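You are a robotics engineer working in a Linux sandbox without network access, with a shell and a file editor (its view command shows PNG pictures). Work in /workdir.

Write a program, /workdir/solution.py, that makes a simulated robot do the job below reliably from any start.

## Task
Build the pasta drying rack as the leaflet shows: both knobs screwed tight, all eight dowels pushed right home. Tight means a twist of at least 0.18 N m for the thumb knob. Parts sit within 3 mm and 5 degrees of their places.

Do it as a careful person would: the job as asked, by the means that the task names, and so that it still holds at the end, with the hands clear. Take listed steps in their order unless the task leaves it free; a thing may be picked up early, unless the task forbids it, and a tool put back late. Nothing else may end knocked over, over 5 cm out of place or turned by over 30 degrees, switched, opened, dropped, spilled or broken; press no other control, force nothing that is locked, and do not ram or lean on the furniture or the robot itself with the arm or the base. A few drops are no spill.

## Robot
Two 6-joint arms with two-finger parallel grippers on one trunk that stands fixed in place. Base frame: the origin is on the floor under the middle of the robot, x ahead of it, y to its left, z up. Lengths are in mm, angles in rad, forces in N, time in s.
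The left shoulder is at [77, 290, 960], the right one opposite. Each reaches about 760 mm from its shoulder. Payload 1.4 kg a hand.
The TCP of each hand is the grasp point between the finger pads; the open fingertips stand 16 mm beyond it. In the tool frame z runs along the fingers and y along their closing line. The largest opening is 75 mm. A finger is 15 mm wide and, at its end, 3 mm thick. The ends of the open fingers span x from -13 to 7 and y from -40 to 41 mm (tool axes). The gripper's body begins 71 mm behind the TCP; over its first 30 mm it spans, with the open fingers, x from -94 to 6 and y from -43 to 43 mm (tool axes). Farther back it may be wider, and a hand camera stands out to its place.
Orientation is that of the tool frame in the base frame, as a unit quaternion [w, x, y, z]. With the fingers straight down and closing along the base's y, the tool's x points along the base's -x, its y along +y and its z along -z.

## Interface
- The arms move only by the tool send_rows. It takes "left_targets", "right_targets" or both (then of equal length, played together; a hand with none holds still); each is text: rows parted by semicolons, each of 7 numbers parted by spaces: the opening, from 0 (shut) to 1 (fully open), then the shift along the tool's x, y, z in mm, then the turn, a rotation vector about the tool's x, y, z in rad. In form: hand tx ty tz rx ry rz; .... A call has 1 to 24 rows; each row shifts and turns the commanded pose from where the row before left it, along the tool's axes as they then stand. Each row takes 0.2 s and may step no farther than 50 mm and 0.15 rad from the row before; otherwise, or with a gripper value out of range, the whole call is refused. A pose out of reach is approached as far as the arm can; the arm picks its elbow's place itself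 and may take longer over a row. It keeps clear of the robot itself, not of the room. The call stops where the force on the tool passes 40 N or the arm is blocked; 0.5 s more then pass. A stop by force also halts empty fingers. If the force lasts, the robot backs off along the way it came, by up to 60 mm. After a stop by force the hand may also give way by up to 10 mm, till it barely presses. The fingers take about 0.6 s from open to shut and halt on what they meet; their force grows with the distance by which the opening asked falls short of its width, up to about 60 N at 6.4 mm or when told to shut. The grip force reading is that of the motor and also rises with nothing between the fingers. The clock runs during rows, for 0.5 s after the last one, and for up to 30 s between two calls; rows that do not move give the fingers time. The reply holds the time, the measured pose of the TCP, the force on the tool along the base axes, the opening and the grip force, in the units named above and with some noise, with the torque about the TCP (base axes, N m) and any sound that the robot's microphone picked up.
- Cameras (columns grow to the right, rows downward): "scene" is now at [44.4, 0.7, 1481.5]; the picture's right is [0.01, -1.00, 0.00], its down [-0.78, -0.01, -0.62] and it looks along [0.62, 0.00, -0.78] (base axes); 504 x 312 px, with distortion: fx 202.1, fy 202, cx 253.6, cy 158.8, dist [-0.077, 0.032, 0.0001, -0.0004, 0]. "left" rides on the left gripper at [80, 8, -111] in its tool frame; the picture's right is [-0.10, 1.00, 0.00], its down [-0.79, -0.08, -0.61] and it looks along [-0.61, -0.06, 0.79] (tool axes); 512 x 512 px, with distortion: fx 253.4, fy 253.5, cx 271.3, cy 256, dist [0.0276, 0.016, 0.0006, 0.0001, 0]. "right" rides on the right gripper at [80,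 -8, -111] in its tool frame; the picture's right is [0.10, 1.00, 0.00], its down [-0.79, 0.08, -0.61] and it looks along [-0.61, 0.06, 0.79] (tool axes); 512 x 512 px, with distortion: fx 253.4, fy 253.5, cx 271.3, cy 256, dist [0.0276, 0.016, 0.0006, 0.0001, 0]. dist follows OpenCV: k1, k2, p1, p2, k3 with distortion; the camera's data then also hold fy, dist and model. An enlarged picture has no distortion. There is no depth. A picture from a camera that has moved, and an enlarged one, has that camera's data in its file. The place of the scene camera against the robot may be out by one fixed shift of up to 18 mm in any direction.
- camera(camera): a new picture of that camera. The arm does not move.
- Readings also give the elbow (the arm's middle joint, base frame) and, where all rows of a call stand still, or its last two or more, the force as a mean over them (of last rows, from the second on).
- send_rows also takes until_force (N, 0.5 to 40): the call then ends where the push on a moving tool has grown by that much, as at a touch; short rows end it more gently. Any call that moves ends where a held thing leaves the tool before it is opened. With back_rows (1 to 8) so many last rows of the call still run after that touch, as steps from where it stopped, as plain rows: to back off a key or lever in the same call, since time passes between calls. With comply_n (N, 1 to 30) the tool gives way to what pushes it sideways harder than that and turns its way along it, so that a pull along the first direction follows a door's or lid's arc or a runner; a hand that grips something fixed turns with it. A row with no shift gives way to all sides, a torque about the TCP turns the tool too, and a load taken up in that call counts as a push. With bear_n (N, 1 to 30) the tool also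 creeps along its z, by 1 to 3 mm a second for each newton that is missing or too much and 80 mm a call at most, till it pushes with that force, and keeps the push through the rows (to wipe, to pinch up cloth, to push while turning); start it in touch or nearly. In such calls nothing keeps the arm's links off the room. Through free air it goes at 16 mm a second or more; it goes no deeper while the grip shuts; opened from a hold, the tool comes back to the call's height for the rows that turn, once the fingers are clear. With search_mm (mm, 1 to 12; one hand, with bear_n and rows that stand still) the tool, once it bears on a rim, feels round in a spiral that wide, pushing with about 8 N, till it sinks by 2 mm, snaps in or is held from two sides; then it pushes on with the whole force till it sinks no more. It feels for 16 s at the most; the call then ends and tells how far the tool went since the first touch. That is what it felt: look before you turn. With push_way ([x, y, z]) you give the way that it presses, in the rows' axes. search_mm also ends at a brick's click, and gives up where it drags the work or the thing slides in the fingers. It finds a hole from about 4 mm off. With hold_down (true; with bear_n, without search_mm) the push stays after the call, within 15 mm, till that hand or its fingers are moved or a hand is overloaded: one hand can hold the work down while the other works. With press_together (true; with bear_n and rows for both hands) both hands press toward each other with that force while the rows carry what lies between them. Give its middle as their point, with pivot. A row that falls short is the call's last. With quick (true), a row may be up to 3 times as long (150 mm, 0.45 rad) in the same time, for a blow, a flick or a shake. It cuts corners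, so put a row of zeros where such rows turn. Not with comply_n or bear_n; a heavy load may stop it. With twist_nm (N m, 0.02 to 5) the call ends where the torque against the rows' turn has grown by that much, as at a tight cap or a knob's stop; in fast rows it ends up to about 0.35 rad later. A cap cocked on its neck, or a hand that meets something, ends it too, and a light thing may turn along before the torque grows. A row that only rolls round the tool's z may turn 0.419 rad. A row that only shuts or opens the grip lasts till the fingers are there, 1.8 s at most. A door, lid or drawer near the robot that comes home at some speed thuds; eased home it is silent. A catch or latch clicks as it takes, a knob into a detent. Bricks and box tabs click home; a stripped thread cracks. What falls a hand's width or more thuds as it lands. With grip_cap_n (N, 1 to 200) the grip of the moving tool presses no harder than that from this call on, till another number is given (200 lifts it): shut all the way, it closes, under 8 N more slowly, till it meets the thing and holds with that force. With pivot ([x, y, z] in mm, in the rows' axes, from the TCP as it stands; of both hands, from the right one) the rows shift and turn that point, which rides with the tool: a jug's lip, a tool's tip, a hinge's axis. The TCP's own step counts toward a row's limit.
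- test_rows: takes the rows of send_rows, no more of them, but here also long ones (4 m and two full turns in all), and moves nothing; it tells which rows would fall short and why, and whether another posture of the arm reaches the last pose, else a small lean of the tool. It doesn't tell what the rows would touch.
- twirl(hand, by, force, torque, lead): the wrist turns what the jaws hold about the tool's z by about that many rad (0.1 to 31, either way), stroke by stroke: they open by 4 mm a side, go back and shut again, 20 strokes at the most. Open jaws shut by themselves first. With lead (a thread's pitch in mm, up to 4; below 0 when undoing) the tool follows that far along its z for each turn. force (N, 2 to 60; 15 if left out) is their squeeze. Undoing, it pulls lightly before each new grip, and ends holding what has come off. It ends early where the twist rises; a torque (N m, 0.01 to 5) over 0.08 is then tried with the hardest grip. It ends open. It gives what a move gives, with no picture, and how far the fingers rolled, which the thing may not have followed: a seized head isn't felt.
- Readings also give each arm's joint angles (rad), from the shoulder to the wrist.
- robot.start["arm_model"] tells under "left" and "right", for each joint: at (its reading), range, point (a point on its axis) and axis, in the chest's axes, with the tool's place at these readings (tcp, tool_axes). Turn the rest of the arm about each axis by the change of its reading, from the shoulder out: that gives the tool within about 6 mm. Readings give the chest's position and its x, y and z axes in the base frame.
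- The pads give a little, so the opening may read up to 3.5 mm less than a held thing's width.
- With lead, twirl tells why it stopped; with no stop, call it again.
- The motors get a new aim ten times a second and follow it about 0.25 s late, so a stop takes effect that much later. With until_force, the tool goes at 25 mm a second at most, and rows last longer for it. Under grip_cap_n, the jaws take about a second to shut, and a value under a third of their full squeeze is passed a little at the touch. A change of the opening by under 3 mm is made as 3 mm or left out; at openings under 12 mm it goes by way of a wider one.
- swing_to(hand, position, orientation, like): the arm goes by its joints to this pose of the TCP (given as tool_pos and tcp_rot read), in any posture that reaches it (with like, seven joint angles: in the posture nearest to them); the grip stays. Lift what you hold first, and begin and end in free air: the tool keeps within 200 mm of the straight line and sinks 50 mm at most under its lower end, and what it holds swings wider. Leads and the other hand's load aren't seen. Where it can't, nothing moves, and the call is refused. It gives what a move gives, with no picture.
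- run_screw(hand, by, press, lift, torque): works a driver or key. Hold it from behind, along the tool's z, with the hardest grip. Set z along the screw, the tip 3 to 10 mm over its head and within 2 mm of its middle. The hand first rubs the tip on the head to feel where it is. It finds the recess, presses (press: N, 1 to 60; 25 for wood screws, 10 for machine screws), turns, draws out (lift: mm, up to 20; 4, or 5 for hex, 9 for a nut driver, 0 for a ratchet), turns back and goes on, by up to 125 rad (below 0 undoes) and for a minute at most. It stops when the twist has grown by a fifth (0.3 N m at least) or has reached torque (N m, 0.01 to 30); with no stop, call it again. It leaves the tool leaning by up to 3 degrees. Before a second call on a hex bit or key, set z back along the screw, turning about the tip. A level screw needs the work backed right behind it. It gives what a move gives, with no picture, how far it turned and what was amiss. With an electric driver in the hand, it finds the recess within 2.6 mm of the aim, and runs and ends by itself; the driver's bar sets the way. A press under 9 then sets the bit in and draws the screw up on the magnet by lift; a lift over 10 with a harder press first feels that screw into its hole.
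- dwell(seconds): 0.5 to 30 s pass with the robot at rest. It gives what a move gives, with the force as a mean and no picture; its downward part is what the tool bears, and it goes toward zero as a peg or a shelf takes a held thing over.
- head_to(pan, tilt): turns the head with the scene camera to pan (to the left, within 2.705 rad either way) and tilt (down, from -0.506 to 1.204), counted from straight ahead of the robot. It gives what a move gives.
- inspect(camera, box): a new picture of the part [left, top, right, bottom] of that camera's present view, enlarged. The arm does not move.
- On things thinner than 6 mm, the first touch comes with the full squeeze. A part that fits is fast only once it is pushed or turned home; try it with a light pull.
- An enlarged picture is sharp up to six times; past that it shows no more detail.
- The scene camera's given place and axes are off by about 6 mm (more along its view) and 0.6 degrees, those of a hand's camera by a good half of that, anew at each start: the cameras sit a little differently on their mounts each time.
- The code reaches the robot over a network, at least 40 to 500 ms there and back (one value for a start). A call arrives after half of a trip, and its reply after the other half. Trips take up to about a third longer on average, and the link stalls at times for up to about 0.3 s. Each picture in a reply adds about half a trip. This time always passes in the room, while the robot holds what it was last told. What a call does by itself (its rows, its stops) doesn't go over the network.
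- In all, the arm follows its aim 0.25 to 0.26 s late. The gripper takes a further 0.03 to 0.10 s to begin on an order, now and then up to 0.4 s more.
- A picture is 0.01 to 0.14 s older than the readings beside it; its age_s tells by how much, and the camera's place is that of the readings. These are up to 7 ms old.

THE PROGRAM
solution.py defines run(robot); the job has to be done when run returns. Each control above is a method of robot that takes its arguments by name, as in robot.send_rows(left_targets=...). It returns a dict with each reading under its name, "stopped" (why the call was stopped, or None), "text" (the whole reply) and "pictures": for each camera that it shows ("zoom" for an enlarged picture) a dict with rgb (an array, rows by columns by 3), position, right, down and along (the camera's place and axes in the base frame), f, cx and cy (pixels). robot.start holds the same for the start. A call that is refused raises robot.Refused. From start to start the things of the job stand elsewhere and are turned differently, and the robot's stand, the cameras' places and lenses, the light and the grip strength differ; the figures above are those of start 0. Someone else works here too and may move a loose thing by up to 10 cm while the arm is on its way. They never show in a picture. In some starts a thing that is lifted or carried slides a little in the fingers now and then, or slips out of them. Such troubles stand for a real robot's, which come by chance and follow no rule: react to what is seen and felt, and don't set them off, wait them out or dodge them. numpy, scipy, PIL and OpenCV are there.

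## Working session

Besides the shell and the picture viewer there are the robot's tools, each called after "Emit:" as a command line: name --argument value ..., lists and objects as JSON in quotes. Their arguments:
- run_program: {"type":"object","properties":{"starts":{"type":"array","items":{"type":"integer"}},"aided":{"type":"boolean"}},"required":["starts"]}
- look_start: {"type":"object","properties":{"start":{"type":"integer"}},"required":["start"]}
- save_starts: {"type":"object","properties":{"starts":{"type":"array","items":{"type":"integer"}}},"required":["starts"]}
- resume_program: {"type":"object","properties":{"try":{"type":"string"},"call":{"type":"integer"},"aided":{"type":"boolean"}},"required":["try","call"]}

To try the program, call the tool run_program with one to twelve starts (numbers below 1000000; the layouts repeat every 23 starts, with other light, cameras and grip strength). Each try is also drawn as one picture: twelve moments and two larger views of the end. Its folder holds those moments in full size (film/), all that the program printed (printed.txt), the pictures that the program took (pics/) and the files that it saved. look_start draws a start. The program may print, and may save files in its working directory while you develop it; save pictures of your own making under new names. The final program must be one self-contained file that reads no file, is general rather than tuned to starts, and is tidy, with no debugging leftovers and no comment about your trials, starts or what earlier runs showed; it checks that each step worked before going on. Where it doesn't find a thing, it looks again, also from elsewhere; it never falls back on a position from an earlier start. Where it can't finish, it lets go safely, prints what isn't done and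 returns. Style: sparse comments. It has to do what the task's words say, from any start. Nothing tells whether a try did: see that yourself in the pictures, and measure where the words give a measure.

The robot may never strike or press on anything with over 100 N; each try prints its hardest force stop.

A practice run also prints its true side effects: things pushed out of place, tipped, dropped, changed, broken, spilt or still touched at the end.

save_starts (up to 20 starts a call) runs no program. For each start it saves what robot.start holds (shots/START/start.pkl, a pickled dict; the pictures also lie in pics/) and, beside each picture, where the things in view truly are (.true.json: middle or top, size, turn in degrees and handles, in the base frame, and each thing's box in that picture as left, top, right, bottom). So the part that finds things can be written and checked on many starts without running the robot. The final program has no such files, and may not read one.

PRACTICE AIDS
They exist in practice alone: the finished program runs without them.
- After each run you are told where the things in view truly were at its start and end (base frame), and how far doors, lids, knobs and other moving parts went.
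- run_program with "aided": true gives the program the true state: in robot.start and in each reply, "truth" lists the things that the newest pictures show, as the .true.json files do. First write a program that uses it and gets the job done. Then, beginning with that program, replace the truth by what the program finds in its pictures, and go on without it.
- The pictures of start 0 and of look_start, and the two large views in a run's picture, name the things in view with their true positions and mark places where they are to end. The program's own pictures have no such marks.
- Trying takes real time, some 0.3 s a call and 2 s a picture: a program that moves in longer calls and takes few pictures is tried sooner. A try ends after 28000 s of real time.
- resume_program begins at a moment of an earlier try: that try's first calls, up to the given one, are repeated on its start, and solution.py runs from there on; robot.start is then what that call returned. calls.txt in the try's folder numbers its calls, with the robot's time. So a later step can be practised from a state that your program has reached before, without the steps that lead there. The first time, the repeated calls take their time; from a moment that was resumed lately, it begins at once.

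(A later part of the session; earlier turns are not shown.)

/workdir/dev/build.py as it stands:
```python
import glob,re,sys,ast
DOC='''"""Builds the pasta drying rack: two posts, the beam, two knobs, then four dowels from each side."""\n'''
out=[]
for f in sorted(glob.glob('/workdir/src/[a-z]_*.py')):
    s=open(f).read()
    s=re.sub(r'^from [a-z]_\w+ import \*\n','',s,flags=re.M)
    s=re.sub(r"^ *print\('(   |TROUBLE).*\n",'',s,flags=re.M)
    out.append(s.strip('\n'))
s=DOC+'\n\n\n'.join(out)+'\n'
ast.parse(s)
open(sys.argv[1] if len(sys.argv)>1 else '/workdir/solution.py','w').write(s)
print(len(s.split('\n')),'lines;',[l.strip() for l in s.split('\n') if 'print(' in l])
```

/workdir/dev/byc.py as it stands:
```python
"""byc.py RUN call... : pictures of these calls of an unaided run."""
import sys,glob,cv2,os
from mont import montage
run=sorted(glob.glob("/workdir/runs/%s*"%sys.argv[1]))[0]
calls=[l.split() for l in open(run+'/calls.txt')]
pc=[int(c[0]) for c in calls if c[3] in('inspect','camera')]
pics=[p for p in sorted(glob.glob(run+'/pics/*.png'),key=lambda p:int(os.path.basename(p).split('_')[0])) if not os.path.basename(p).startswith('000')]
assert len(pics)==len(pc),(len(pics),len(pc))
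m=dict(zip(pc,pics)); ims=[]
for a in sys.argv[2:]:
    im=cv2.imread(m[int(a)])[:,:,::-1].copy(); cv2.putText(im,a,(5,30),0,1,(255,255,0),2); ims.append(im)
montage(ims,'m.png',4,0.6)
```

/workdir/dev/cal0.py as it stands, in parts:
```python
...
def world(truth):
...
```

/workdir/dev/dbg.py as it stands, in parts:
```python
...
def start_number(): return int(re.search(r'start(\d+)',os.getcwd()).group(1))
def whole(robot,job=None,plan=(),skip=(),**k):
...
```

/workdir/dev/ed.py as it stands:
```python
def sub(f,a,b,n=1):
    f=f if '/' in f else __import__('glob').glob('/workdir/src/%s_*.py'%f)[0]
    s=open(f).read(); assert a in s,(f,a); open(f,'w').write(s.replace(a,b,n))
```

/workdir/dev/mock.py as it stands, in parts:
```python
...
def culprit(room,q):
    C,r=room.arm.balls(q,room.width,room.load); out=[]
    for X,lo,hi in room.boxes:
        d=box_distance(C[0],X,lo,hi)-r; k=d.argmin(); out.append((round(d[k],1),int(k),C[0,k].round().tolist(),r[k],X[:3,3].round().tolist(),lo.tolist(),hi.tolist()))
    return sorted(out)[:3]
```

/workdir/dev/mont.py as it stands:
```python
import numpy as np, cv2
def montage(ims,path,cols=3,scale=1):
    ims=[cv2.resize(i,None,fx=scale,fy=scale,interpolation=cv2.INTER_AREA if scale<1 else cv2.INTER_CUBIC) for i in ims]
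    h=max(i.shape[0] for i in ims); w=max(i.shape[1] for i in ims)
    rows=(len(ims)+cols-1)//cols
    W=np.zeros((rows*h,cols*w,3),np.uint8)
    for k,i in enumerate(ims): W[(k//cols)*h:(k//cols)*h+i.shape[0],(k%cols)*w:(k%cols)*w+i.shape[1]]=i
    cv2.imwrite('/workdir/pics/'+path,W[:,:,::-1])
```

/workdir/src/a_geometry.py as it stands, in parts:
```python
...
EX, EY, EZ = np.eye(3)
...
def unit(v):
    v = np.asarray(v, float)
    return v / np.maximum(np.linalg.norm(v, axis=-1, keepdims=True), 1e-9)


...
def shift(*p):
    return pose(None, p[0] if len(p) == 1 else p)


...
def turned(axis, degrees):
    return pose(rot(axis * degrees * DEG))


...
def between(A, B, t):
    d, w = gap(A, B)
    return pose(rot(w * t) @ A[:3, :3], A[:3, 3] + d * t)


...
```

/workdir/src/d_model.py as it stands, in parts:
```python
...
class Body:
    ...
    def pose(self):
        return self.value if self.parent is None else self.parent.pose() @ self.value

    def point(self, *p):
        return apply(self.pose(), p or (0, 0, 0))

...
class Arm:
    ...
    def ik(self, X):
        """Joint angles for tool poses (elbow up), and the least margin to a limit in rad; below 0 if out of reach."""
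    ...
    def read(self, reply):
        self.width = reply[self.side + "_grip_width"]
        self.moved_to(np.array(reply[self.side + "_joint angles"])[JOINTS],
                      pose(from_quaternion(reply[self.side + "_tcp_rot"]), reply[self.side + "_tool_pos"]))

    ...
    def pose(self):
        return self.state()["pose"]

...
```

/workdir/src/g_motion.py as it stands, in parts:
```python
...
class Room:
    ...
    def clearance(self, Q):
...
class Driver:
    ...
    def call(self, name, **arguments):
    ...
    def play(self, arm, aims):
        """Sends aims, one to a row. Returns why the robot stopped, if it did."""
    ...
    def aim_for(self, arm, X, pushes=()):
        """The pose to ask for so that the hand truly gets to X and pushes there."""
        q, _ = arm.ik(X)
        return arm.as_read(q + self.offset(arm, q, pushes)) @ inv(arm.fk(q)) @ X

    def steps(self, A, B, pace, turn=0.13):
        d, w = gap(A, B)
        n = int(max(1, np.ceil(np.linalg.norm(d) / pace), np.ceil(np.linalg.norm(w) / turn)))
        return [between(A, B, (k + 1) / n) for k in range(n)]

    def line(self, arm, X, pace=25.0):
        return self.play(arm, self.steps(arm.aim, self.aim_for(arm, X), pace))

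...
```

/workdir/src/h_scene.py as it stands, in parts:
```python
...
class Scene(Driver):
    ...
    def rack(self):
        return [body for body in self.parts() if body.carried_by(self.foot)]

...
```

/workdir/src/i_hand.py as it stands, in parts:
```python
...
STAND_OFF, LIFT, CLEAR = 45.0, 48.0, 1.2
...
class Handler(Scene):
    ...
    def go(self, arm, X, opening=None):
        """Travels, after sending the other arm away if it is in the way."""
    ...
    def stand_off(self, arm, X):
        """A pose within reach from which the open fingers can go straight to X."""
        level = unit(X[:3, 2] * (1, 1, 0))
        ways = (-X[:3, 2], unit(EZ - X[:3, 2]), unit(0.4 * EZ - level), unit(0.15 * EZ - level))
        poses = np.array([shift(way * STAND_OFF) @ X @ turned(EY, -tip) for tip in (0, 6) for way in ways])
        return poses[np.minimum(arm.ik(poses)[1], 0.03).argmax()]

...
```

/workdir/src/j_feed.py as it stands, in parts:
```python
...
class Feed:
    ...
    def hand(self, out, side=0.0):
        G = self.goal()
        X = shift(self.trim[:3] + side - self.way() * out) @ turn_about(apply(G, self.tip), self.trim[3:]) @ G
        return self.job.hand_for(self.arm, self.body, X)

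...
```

View /workdir/pics/m.png

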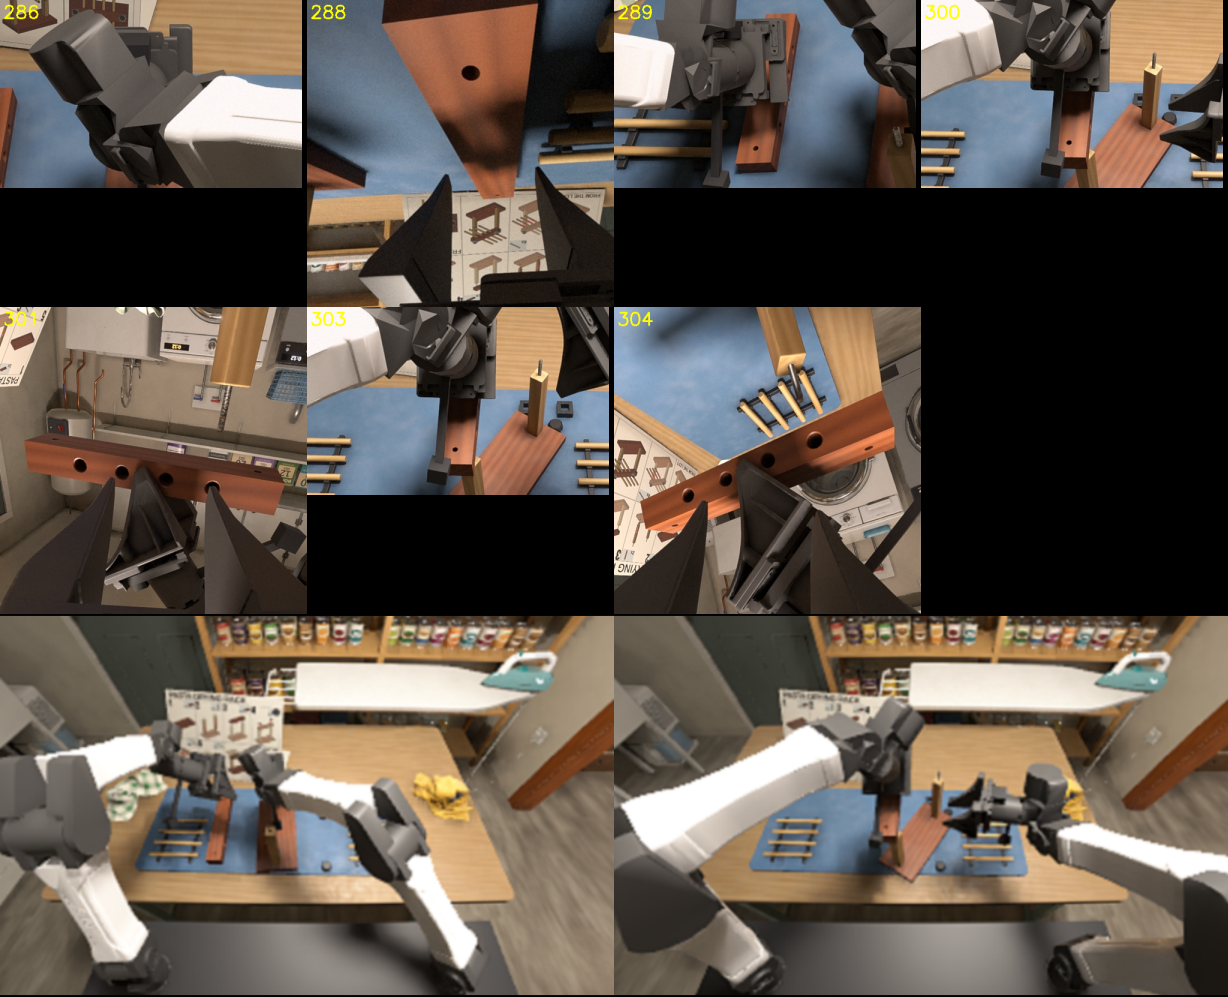

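```bash
cd /workdir; cat > solution.py <<'EOF'
def run(robot):
    s=robot.start
    for k in ('right_tool_pos','right_tcp_rot','right_joint angles','right_grip_width','left_tool_pos','left_joint angles'): print(k,s.get(k))
    r=robot.camera(camera='scene')
    for t in r['truth']:
        if t['name'].split()[-1] in('foot','post','beam'): print(t['name'],t['centre'],t['yaw'])
EOF
```

```text
(no output)
```

Emit:
resume_program --try "061_start466" --call 295 --aided true

```text
start 466: the program ran to its end; ended at 270 s after 1 calls; force stops 0; side effects: pasta post is still touched; pasta beam is still touched; picture: runs/062_start466/film.png
truly, at the start (base frame, mm): pasta rack foot middle [466.0, 126.0, 762.0], turned 106.0 degrees; pasta rack post middle [580.0, -44.0, 864.0], turned -91.0 degrees; pasta rack post middle [578.0, -124.0, 864.0], turned -91.0 degrees; pasta rack beam middle [469.0, 266.0, 767.0], turned 92.0 degrees; drying dowel middle [372.0, 390.0, 766.0], turned 179.0 degrees; drying dowel middle [412.0, 389.0, 766.0], turned 179.0 degrees; drying dowel middle [452.0, 389.0, 766.0], turned 179.0 degrees; drying dowel middle [492.0, 388.0, 766.0], turned 179.0 degrees; drying dowel middle [362.0, -210.0, 766.0], turned 179.0 degrees; drying dowel middle [402.0, -211.0, 766.0], turned 179.0 degrees; drying dowel middle [442.0, -211.0, 766.0], turned 179.0 degrees; drying dowel middle [482.0, -212.0, 766.0], turned 179.0 degrees; thumb knob middle [524.0, -63.0, 760.0], turned -65.0 degrees; thumb knob middle [341.0, -67.0, 760.0], turned 37.0 degrees; blue work board middle [482.0, 88.0, 754.0], turned -91.0 degrees
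truly, at the end (base frame, mm): pasta rack foot middle [405.0, 56.0, 762.0], turned 89.0 degrees; pasta rack post middle [505.0, 54.0, 866.0], turned -90.0 degrees; pasta rack post middle [300.0, 58.0, 866.0], turned -91.0 degrees; pasta rack beam middle [467.0, 267.0, 812.0], turned 92.0 degrees; drying dowel middle [372.0, 390.0, 766.0], turned 179.0 degrees; drying dowel middle [412.0, 389.0, 766.0], turned 179.0 degrees; drying dowel middle [452.0, 389.0, 766.0], turned 179.0 degrees; drying dowel middle [492.0, 388.0, 766.0], turned 179.0 degrees; drying dowel middle [362.0, -210.0, 766.0], turned 179.0 degrees; drying dowel middle [402.0, -211.0, 766.0], turned 179.0 degrees; drying dowel middle [442.0, -211.0, 766.0], turned 179.0 degrees; drying dowel middle [482.0, -212.0, 766.0], turned 179.0 degrees; thumb knob middle [524.0, -63.0, 760.0], turned -65.0 degrees; thumb knob middle [341.0, -67.0, 760.0], turned 37.0 degrees; blue work board middle [482.0, 88.0, 754.0], turned -91.0 degrees; pasta rack leaflet middle [793.0, 283.0, 873.0], turned -99.0 degrees
right_tool_pos [466.8, 63.3, 926.6]
right_tcp_rot [0.517, 0.011, 0.856, 0.024]
right_joint angles [0.904, 0.565, 0.0, 1.625, 0.065, 2.314, 0.562]
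right_grip_width 50.4
left_tool_pos [463.6, 266.8, 819.3]
left_joint angles [0.129, 0.347, 0.0, 2.217, -0.075, 1.7, 0.054]
pasta rack foot [405.0, 56.0, 762.0] 89.0
pasta rack post [505.0, 54.0, 866.0] -90.0
pasta rack post [300.0, 58.0, 866.0] -91.0
pasta rack beam [467.0, 267.0, 812.0] 92.0
```

Emit:
resume_program --try "061_start466" --call 296 --aided true

```text
start 466: the program ran to its end; ended at 274 s after 1 calls; force stops 0; side effects: pasta beam is still touched; picture: runs/063_start466/film.png
truly, at the start (base frame, mm): pasta rack foot middle [466.0, 126.0, 762.0], turned 106.0 degrees; pasta rack post middle [580.0, -44.0, 864.0], turned -91.0 degrees; pasta rack post middle [578.0, -124.0, 864.0], turned -91.0 degrees; pasta rack beam middle [469.0, 266.0, 767.0], turned 92.0 degrees; drying dowel middle [372.0, 390.0, 766.0], turned 179.0 degrees; drying dowel middle [412.0, 389.0, 766.0], turned 179.0 degrees; drying dowel middle [452.0, 389.0, 766.0], turned 179.0 degrees; drying dowel middle [492.0, 388.0, 766.0], turned 179.0 degrees; drying dowel middle [362.0, -210.0, 766.0], turned 179.0 degrees; drying dowel middle [402.0, -211.0, 766.0], turned 179.0 degrees; drying dowel middle [442.0, -211.0, 766.0], turned 179.0 degrees; drying dowel middle [482.0, -212.0, 766.0], turned 179.0 degrees; thumb knob middle [524.0, -63.0, 760.0], turned -65.0 degrees; thumb knob middle [341.0, -67.0, 760.0], turned 37.0 degrees; blue work board middle [482.0, 88.0, 754.0], turned -91.0 degrees
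truly, at the end (base frame, mm): pasta rack foot middle [430.0, -2.0, 762.0], turned 57.0 degrees; pasta rack post middle [514.0, -57.0, 866.0], turned -122.0 degrees; pasta rack post middle [345.0, 52.0, 866.0], turned -122.0 degrees; pasta rack beam middle [467.0, 267.0, 812.0], turned 92.0 degrees; drying dowel middle [372.0, 390.0, 766.0], turned 179.0 degrees; drying dowel middle [412.0, 389.0, 766.0], turned 179.0 degrees; drying dowel middle [452.0, 389.0, 766.0], turned 179.0 degrees; drying dowel middle [492.0, 388.0, 766.0], turned 179.0 degrees; drying dowel middle [362.0, -210.0, 766.0], turned 179.0 degrees; drying dowel middle [402.0, -211.0, 766.0], turned 179.0 degrees; drying dowel middle [442.0, -211.0, 766.0], turned 179.0 degrees; drying dowel middle [482.0, -212.0, 766.0], turned 179.0 degrees; thumb knob middle [534.0, -101.0, 760.0], turned -11.0 degrees; thumb knob middle [341.0, -67.0, 760.0], turned 37.0 degrees; blue work board middle [482.0, 88.0, 754.0], turned -91.0 degrees; pasta rack leaflet middle [793.0, 283.0, 873.0], turned -99.0 degrees
right_tool_pos [279.3, -479.7, 1001.4]
right_tcp_rot [0.177, -0.083, 0.981, -0.002]
right_joint angles [-0.719, -0.082, 0.0, 1.81, 1.159, 1.319, -0.855]
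right_grip_width 50.4
left_tool_pos [463.8, 266.7, 819.4]
left_joint angles [0.129, 0.347, 0.0, 2.217, -0.075, 1.7, 0.054]
pasta rack foot [430.0, -2.0, 762.0] 57.0
pasta rack post [514.0, -57.0, 866.0] -122.0
pasta rack post [345.0, 52.0, 866.0] -122.0
pasta rack beam [467.0, 267.0, 812.0] 92.0
```

```bash
cd /workdir; python3 dev/build.py >/dev/null; cat dev/mock.py dev/mocks.sh; grep -n "stand_off" src/*.py
```

```text
"""Runs the planning on the true layouts with a robot that just follows its aims."""
import sys,json,pickle,time; sys.path.insert(0,'/workdir/src'); sys.path.insert(0,'/workdir/dev')
from dbg import *
def things(s):
    th={}
    for c in ['scene','left','right']:
        for t in json.load(open(f'/workdir/shots/{s}/pics/000_{c}.true.json'))['things']: th[(t['name'],tuple(t['centre']))]=t
    return list(th.values())
def random_things(n):
    r=np.random.default_rng(n); U=r.uniform
    while True:
        B=flat((U(425,585),U(-45,110),752),U(-3,3)*DEG)
        F=flat((20,0,10)) if r.random()<.35 else flat((U(-95,55),U(-20,40),10),U(-25,25)*DEG)
        M=flat((19,155,15)) if r.random()<.25 else flat((U(-135,45),U(100,185),15),U(-17,17)*DEG)
        K=[shift(U(-15,55),U(-178,-100),8),shift(U(-160,-75),U(-170,-80),8)]
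        P=[shift(100,y,112) for y in (-130,-210)]
        items=[(F,Foot()),(M,Beam())]+[(k@shift(0,0,-8),Knob()) for k in K]+[(p@shift(0,0,-112),Holder()) for p in P]+[(flat((x,y,14),np.pi/2),Dowel()) for x in (-115,-75,-35,5) for y in (300,-300)]
        ok=all((box_distance(apply(X,a.balls()[:,:3]),Y,*b.boxes[0])-a.balls()[:,3]).min()>10 for i,(Y,b) in enumerate(items[:4]) for X,a in items[i+1:])
        if ok: break
    t=lambda name,X:dict(name=name,centre=(B@X)[:3,3].tolist(),yaw=heading(B@X)/DEG-90,tilt=0)
    return [t('board',np.eye(4)),t('foot',F),t('beam',M)]+[t('knob',k) for k in K]+[t('post',p) for p in P]
class R:
    class Refused(Exception): pass
class Mock(Job):
    def __init__(s,n):
        r=R(); r.start=pickle.load(open(f'/workdir/shots/{n%23}/start.pkl','rb')); super().__init__(r); s.n=n; s.rows=0; s.calls=0; s.worst=9
        for a in (s.left,s.right): a.value[:]=0; a.cached=None
        s.world.fit_along=lambda *a:{}; s.world.fit=s.world.fit_best=lambda v,b=None,*a:{x:(1,50) for x in s.world.bodies}
        s.world.head=Body(s.world.filter,None,camera_pose(r.start['pictures']['scene']),np.zeros(6),name='scene')
    def prepare(s):
        T=things(s.n) if s.n<1000 else random_things(s.n); g=lambda n:[t for t in T if t['name'].endswith(n)]
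        D=g('dowel'); P=g('post')
        if g('board'): b=g('board')[0]; B=flat((*b['centre'][:2],752),(b['yaw']+90)*DEG)
        else:
            yaw=wrap(P[0]['yaw']*DEG,np.pi/2); p=max(P,key=lambda t:t['centre'][1]); B=flat((*p['centre'][:2],752),yaw)@shift(-100,130,0)
        s.world.board=s.world.add('board',Board(),None,B,np.zeros(6)); s.list_parts(); z=spread(.1,.1)
        def put(b,X): b.place(s.board,inv(B)@X,z)
        t=g('foot')[0]; put(s.foot,flat(t['centre'],wrap((t['yaw']+90)*DEG,np.pi)))
        t=g('beam')[0]; put(s.beam,flat(t['centre'],wrap((t['yaw']+90)*DEG,np.pi)))
        for b,y in zip(s.posts,(-130,-210)): put(b,B@shift(100,y,0)); s.world.add('stand',Holder(),s.board,shift(100,y,0),np.zeros(6))
        for b,(x,y) in zip(s.dowels,[(x,y) for x in (-115,-75,-35,5) for y in (300,-300)]):
            put(b,B@flat((x,y,14),np.pi/2)); s.world.add('stand',Rest(),s.board,flat((x,y,0),np.pi/2),np.zeros(6))
        for b,t in zip(s.knobs,g('knob')):
            c=np.array(t['centre'],float)
            if t['tilt']==0 or not REAL: put(b,shift(c[0]+(30 if t['tilt'] and t['tilt']<90 else 0),c[1],752 if c[2]>750 else 740))
            else: put(b,shift(c)@turned(EY,-t['tilt'])@shift(0,0,-8.5))
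        s.park_both()
    def look_over(s): s.looked_over=True
    def offset(s,arm,q,pushes=()): return np.zeros(6)
    def resync(s,arm): pass
    def pictures(s,*a,**k): return []
    def standing_out(s,*a): return 0
    def take_stock(s,*a): pass
    def view(s,*a,**k): return None
    def line(s,arm,X,pace=25.0):
        if arm.held is not None and arm.held.name=='knob' and abs(X[2,3]-arm.pose()[2,3]-9.5)<.01: return
        return super().line(arm,X,pace)
    Feed.holds_fast=lambda s:True
    def twist(s,arm,X):
        k=[k for k in s.knobs if k.fitted and k not in s.tight][0]
        return 0.1+0.5*(s.wound[k]>5.4*2*np.pi)
    def close_on(s,arm,body,grip): s.want=body.shape.across(grip[:3,1]); return super().close_on(arm,body,grip)
    def play(s,arm,aims):
        s.calls+=1; s.rows+=len(aims)
        Q,m=arm.ik(np.array(aims))
        if m.min()<0: print('   !! margin',round(m.min(),3),traceback.extract_stack()[-3].name,traceback.extract_stack()[-2].name)
        arm.aim=aims[-1]; arm.width=max(arm.opening*75,s.want if arm.opening==0 else 0); arm.moved_to(Q[-1],arm.aim)
REAL='real' in sys.argv
if __name__=='__main__':
    import io,contextlib
    for n in [int(a) for a in sys.argv[1:] if a.isdigit()] or range(23):
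        j=Mock(n); t=time.time(); buf=io.StringIO()
        with contextlib.redirect_stdout(buf):
            try: j.prepare(); j.build()
            except Trouble as e: print('FAILED',e)
            except Exception: traceback.print_exc(file=buf)
        print('==',n,'foot',j.foot.point().round(),round(heading(j.foot.pose())/DEG),'calls',j.calls,'rows',j.rows,'%.0fs'%(time.time()-t))
        L=[l for l in buf.getvalue().split('\n') if l and not any(k in l for k in ('stroke','yaw ','standing out','rests'))]
        print('\n'.join(L if 'v' in sys.argv else [l for l in L if 'plan' not in l]))
def culprit(room,q):
    C,r=room.arm.balls(q,room.width,room.load); out=[]
    for X,lo,hi in room.boxes:
        d=box_distance(C[0],X,lo,hi)-r; k=d.argmin(); out.append((round(d[k],1),int(k),C[0,k].round().tolist(),r[k],X[:3,3].round().tolist(),lo.tolist(),hi.tolist()))
    return sorted(out)[:3]
#!/bin/bash
# mocks.sh FROM TO: planning on layouts, two at a time
cd /workdir/dev; export OMP_NUM_THREADS=1 PYTHONPATH=.:$PYTHONPATH
python3 mock.py $(seq $1 2 $2) > /tmp/m1.txt & python3 mock.py $(seq $(($1+1)) 2 $2) > /tmp/m2.txt; wait
cat /tmp/m1.txt /tmp/m2.txt | grep -v "turned\|^$" | awk '/^==/{printf "\n%s",$0;next} /swing/{printf " | %s %.0f %.0f",$2,$3,$4-$5;next} {printf "\n   %s",$0}' | uniq -c | cut -c6-170
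src/i_hand.py:245:        X = self.stand_off(arm, body.pose() @ grip)
src/i_hand.py:251:        self.go(arm, self.stand_off(arm, body.pose() @ grip), shape.opening)
src/i_hand.py:269:        self.play(arm, [self.aim_for(arm, between(X, self.stand_off(arm, X), t)) for t in (0.78, 0.5, 0.27, 0.11, 0.04)])
src/i_hand.py:288:    def stand_off(self, arm, X):
src/i_hand.py:298:        self.line(arm, self.stand_off(arm, arm.pose()), 15)
src/k_build.py:180:        self.go(arm, self.stand_off(arm, line() @ grip), opening)
src/k_build.py:329:        self.go(arm, self.stand_off(arm, hand(first)), opening)
```

```bash
cd /workdir; cat > /tmp/e.py <<'EOF'
from ed import sub
sub('/workdir/dev/mock.py','''        arm.aim=aims[-1]; arm.width''','''        if AUDIT: s.audit(arm,aims)
        arm.aim=aims[-1]; arm.width''')
sub('/workdir/dev/mock.py','''REAL='real' in sys.argv''','''    def audit(s,arm,aims):
        who=[f.name for f in traceback.extract_stack()[::-1][2:8] if f.name not in('<lambda>','line','nudge','play')]
        if who[0] in('grip','feel_for_stop','settle'): return
        P=np.array([X for A,B in zip([arm.aim]+aims,aims) for X in s.steps(A,B,4,0.03)]); Q=arm.ik(P)[0]
        free=who[0]=='travel' or arm.held is None
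        ign=([] if free else [arm.held])+(s.rack() if 'slide_foot' in who else [])
        room=s.room(arm,ignore=ign,width=arm.opening*75 if arm.opening else arm.width,alone=True); c=room.clearance(Q)
        step=np.r_[0,np.linalg.norm(np.diff(P[:,:3,3],axis=0),axis=1)]
        if c.min()<(7 if who[0]=='travel' else 1):
            k=culprit(room,Q[c.argmin()])[0]
            name=min((b for b in s.world.bodies if b.known),key=lambda b:np.linalg.norm(b.point()-k[4])).name
            print('   AUD',who[0],who[1],[w for w in who+[f.name for f in traceback.extract_stack()] if w.startswith('set_')][:1],'c0 %.0f min %.0f end %.0f tight %.0fmm'%(c[0],c.min(),c[-1],step[c<7].sum()),name,'ball',k[1],'r',k[3])
AUDIT='audit' in sys.argv
REAL='real' in sys.argv''')
EOF
cd dev; python3 - < /tmp/e.py; export OMP_NUM_THREADS=1 PYTHONPATH=.:$PYTHONPATH; (timeout 560 python3 mock.py $(seq 0 2 22) audit > /tmp/m1.txt & timeout 560 python3 mock.py $(seq 1 2 22) audit > /tmp/m2.txt; wait); cat /tmp/m1.txt /tmp/m2.txt | grep -c "^=="; cat /tmp/m1.txt /tmp/m2.txt | grep AUD | sed 's/c0.*min/min/; s/ end.*mm//' | sort | uniq -c | sort -k3,5 | head -70
```

```text
23
     20     if AUDIT: s.audit(arm,aims)
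```

```bash
cd /workdir; head -20 /tmp/m1.txt; cat /tmp/m1.txt /tmp/m2.txt | grep "Error" | sort | uniq -c
```

```text
== 0 foot [495.   1. 762.] 2 calls 110 rows 302 3s
Traceback (most recent call last):
  File "/workdir/dev/mock.py", line 88, in <module>
    try: j.prepare(); j.build()
                      ~~~~~~~^^
  File "/workdir/src/l_run.py", line 55, in build
    step(*arguments)
    ~~~~^^^^^^^^^^^^
  File "/workdir/src/k_build.py", line 377, in set_knob
    self.start_knob(post)
    ~~~~~~~~~~~~~~~^^^^^^
  File "/workdir/src/k_build.py", line 259, in start_knob
    feed = self.bring(self.knobs, KNOB_GRIPS, post, seats, [turned(EZ, -25), turned(EZ, -50)])
  File "/workdir/src/k_build.py", line 47, in bring
    self.take(arm, body, grip)
    ~~~~~~~~~^^^^^^^^^^^^^^^^^
  File "/workdir/src/i_hand.py", line 251, in take
    self.go(arm, self.stand_off(arm, body.pose() @ grip), shape.opening)
    ~~~~~~~^^^^^^^^^^^^^^^^^^^^^^^^^^^^^^^^^^^^^^^^^^^^^^^^^^^^^^^^^^^^^
  File "/workdir/src/i_hand.py", line 239, in go
     20 NameError: name 'culprit' is not defined
```

```bash
cd /workdir/dev; python3 - <<'EOF'
s=open('mock.py').read()
i=s.index('def culprit'); c=s[i:]; s=s[:i]
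s=s.replace("AUDIT='audit'",c+"AUDIT='audit'")
open('mock.py','w').write(s)
EOF
cat > audit.sh <<'EOF'
#!/bin/bash
cd /workdir/dev; export OMP_NUM_THREADS=1 PYTHONPATH=.:$PYTHONPATH
(timeout 560 python3 mock.py $(seq $1 2 $2) audit > /tmp/m1.txt & timeout 560 python3 mock.py $(seq $(($1+1)) 2 $2) audit > /tmp/m2.txt; wait)
cat /tmp/m1.txt /tmp/m2.txt > /tmp/m.txt; grep -c "^==" /tmp/m.txt; grep "Error\|FAILED\|TROUBLE" /tmp/m.txt | sort | uniq -c
awk '/^==/{c+=$(NF-3); r+=$(NF-1); t+=$NF} END {print "calls",c,"rows",r,"time",t}' /tmp/m.txt
python3 - <<'E'
import re,collections
d=collections.defaultdict(list)
for l in open('/tmp/m.txt'):
    if l.startswith('=='): n=l.split()[1]
    m=re.match(r"\s*AUD (\S+) (\S+) (\S+) c0 (\S+) min (\S+) end (\S+) tight (\S+)mm (\S+) ball (\d+) r (\S+)",l)
    if m: d[m[1],m[2],m[3],m[8]].append((float(m[5]),float(m[7]),n,m[9]))
for k,v in sorted(d.items()): print(*k,len(v),'min',min(v),'longest',max(v,key=lambda x:x[1]))
E
EOF
chmod +x audit.sh; ./audit.sh 0 22
```

```text
23
calls 13821 rows 58719 time 266
draw_back let_go ['set_post'] knob 1 min (-2.0, 22.0, '8', '54') longest (-2.0, 22.0, '8', '54')
draw_back let_go ['set_post'] post 13 min (-27.0, 41.0, '1', '54') longest (-27.0, 41.0, '2', '54')
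draw_back screw_down ['set_knob'] knob 3 min (1.0, 11.0, '12', '76') longest (1.0, 11.0, '12', '76')
lay_down regrip ['set_knob'] beam 1 min (1.0, 31.0, '3', '13') longest (1.0, 31.0, '3', '13')
move approach ['set_knob'] beam 7 min (-2.0, 0.0, '0', '54') longest (-0.0, 0.0, '0', '54')
move press_home ['set_post'] knob 1 min (-0.0, 0.0, '8', '54') longest (-0.0, 0.0, '8', '54')
move press_home ['set_post'] post 1 min (-1.0, 0.0, '8', '54') longest (-1.0, 0.0, '8', '54')
screw_down set_knob ['set_knob'] knob 4 min (1.0, 18.0, '21', '55') longest (1.0, 18.0, '4', '79')
start_knob set_knob ['set_knob'] beam 3 min (-2.0, 4.0, '17', '54') longest (1.0, 11.0, '13', '54')
travel go ['set_beam'] post 2 min (-26.0, 77.0, '1', '54') longest (-26.0, 77.0, '1', '54')
travel go ['set_knob'] beam 5 min (1.0, 23.0, '3', '13') longest (1.0, 23.0, '3', '13')
travel go ['set_knob'] post 1 min (4.0, 4.0, '12', '54') longest (4.0, 4.0, '12', '54')
travel park ['set_beam'] post 12 min (-25.0, 40.0, '15', '54') longest (-25.0, 56.0, '6', '54')
```

```bash
cd /workdir; cat > /tmp/e.py <<'EOF'
from ed import sub
sub('i','''    def stand_off(self, arm, X):
        """A pose within reach from which the open fingers can go straight to X."""
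        level = unit(X[:3, 2] * (1, 1, 0))
        ways = (-X[:3, 2], unit(EZ - X[:3, 2]), unit(0.4 * EZ - level), unit(0.15 * EZ - level))
        poses = np.array([shift(way * STAND_OFF) @ X @ turned(EY, -tip) for tip in (0, 6) for way in ways])
        return poses[np.minimum(arm.ik(poses)[1], 0.03).argmax()]
''','''    def stand_off(self, arm, X, opening=None):
        """A clear pose within reach from which the open fingers can go straight to X."""
        level = unit(X[:3, 2] * (1, 1, 0))
        ways = (-X[:3, 2], unit(EZ - X[:3, 2]), unit(0.4 * EZ - level), unit(0.15 * EZ - level), EZ)
        poses = [shift(way * STAND_OFF) @ X @ turned(EY, -tip) for tip in (0, 6) for way in ways]
        Q, margin = arm.ik(np.array([between(X, Y, t) for Y in poses for t in (0.35, 0.7, 1)]))
        spare = self.room(arm, width=opening, alone=True).clearance(Q).reshape(-1, 3) - (3, 6, 10)
        merit = np.minimum(spare.min(1), 0) + np.minimum(margin[2::3] - 0.03, 0) * 300
        print('   stand off', np.argmax(merit > merit.max() - 2), merit.round(0))
        return poses[np.argmax(merit > merit.max() - 2)]
''')
sub('i','''X = self.stand_off(arm, body.pose() @ grip)''','''X = self.stand_off(arm, body.pose() @ grip, body.shape.opening)''')
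sub('i','''self.go(arm, self.stand_off(arm, body.pose() @ grip), shape.opening)''','''self.go(arm, self.stand_off(arm, body.pose() @ grip, shape.opening), shape.opening)''')
sub('i','''        self.play(arm, [self.aim_for(arm, between(X, self.stand_off(arm, X), t)) for t in (0.78, 0.5, 0.27, 0.11, 0.04)])
''','''        start = self.stand_off(arm, X)
        self.play(arm, [self.aim_for(arm, between(X, start, t)) for t in (0.78, 0.5, 0.27, 0.11, 0.04)])
''')
sub('k','''self.go(arm, self.stand_off(arm, line() @ grip), opening)''','''self.go(arm, self.stand_off(arm, line() @ grip, opening), opening)''')
sub('k','''self.go(arm, self.stand_off(arm, hand(first)), opening)''','''self.go(arm, self.stand_off(arm, hand(first), opening), opening)''')
EOF
cd dev; python3 - < /tmp/e.py; ./audit.sh 0 22; awk '/plan/{w=$3} /swing/{w="swing"} /stand off/{print w,$3}' /tmp/m.txt | sort | uniq -c
```

```text
23
calls 13821 rows 58802 time 272
draw_back let_go ['set_post'] knob 1 min (-0.0, 11.0, '8', '54') longest (-0.0, 11.0, '8', '54')
draw_back screw_down ['set_knob'] knob 3 min (1.0, 11.0, '12', '76') longest (1.0, 11.0, '12', '76')
lay_down regrip ['set_knob'] beam 1 min (1.0, 31.0, '3', '13') longest (1.0, 31.0, '3', '13')
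move approach ['set_knob'] beam 7 min (-2.0, 0.0, '0', '54') longest (-0.0, 0.0, '0', '54')
move press_home ['set_post'] knob 1 min (-0.0, 0.0, '8', '54') longest (-0.0, 0.0, '8', '54')
move press_home ['set_post'] post 1 min (-1.0, 0.0, '8', '54') longest (-1.0, 0.0, '8', '54')
screw_down set_knob ['set_knob'] knob 4 min (1.0, 18.0, '21', '55') longest (1.0, 18.0, '4', '79')
start_knob set_knob ['set_knob'] beam 3 min (-2.0, 4.0, '17', '54') longest (1.0, 11.0, '13', '54')
travel go ['set_knob'] beam 2 min (1.0, 23.0, '3', '13') longest (1.0, 23.0, '3', '13')
     15  0
   1191 swing 0
      9 swing 1
      2 swing 2
      2 swing 3
     26 swing 4
```

```bash
cd /workdir
cat > dev/driver_drop.txt <<'EOF'
import sys; sys.path.insert(0,'/workdir/dev')
from dbg import *
def run(robot):
    n=start_number(); rng=np.random.default_rng(n)
    f=lambda: round(float(rng.choice([rng.uniform(0.1,0.95),1.0],p=[0.85,0.15])),2)
    plan=([('knob',None)]*int(rng.integers(2))+[('knob',f())])*(n%2)+[('dowel',None)]*int(rng.integers(8))+[('dowel',f())]
    whole(robot,plan=plan)
EOF
cp dev/driver_drop.txt solution.py
```

```text
(no output)
```

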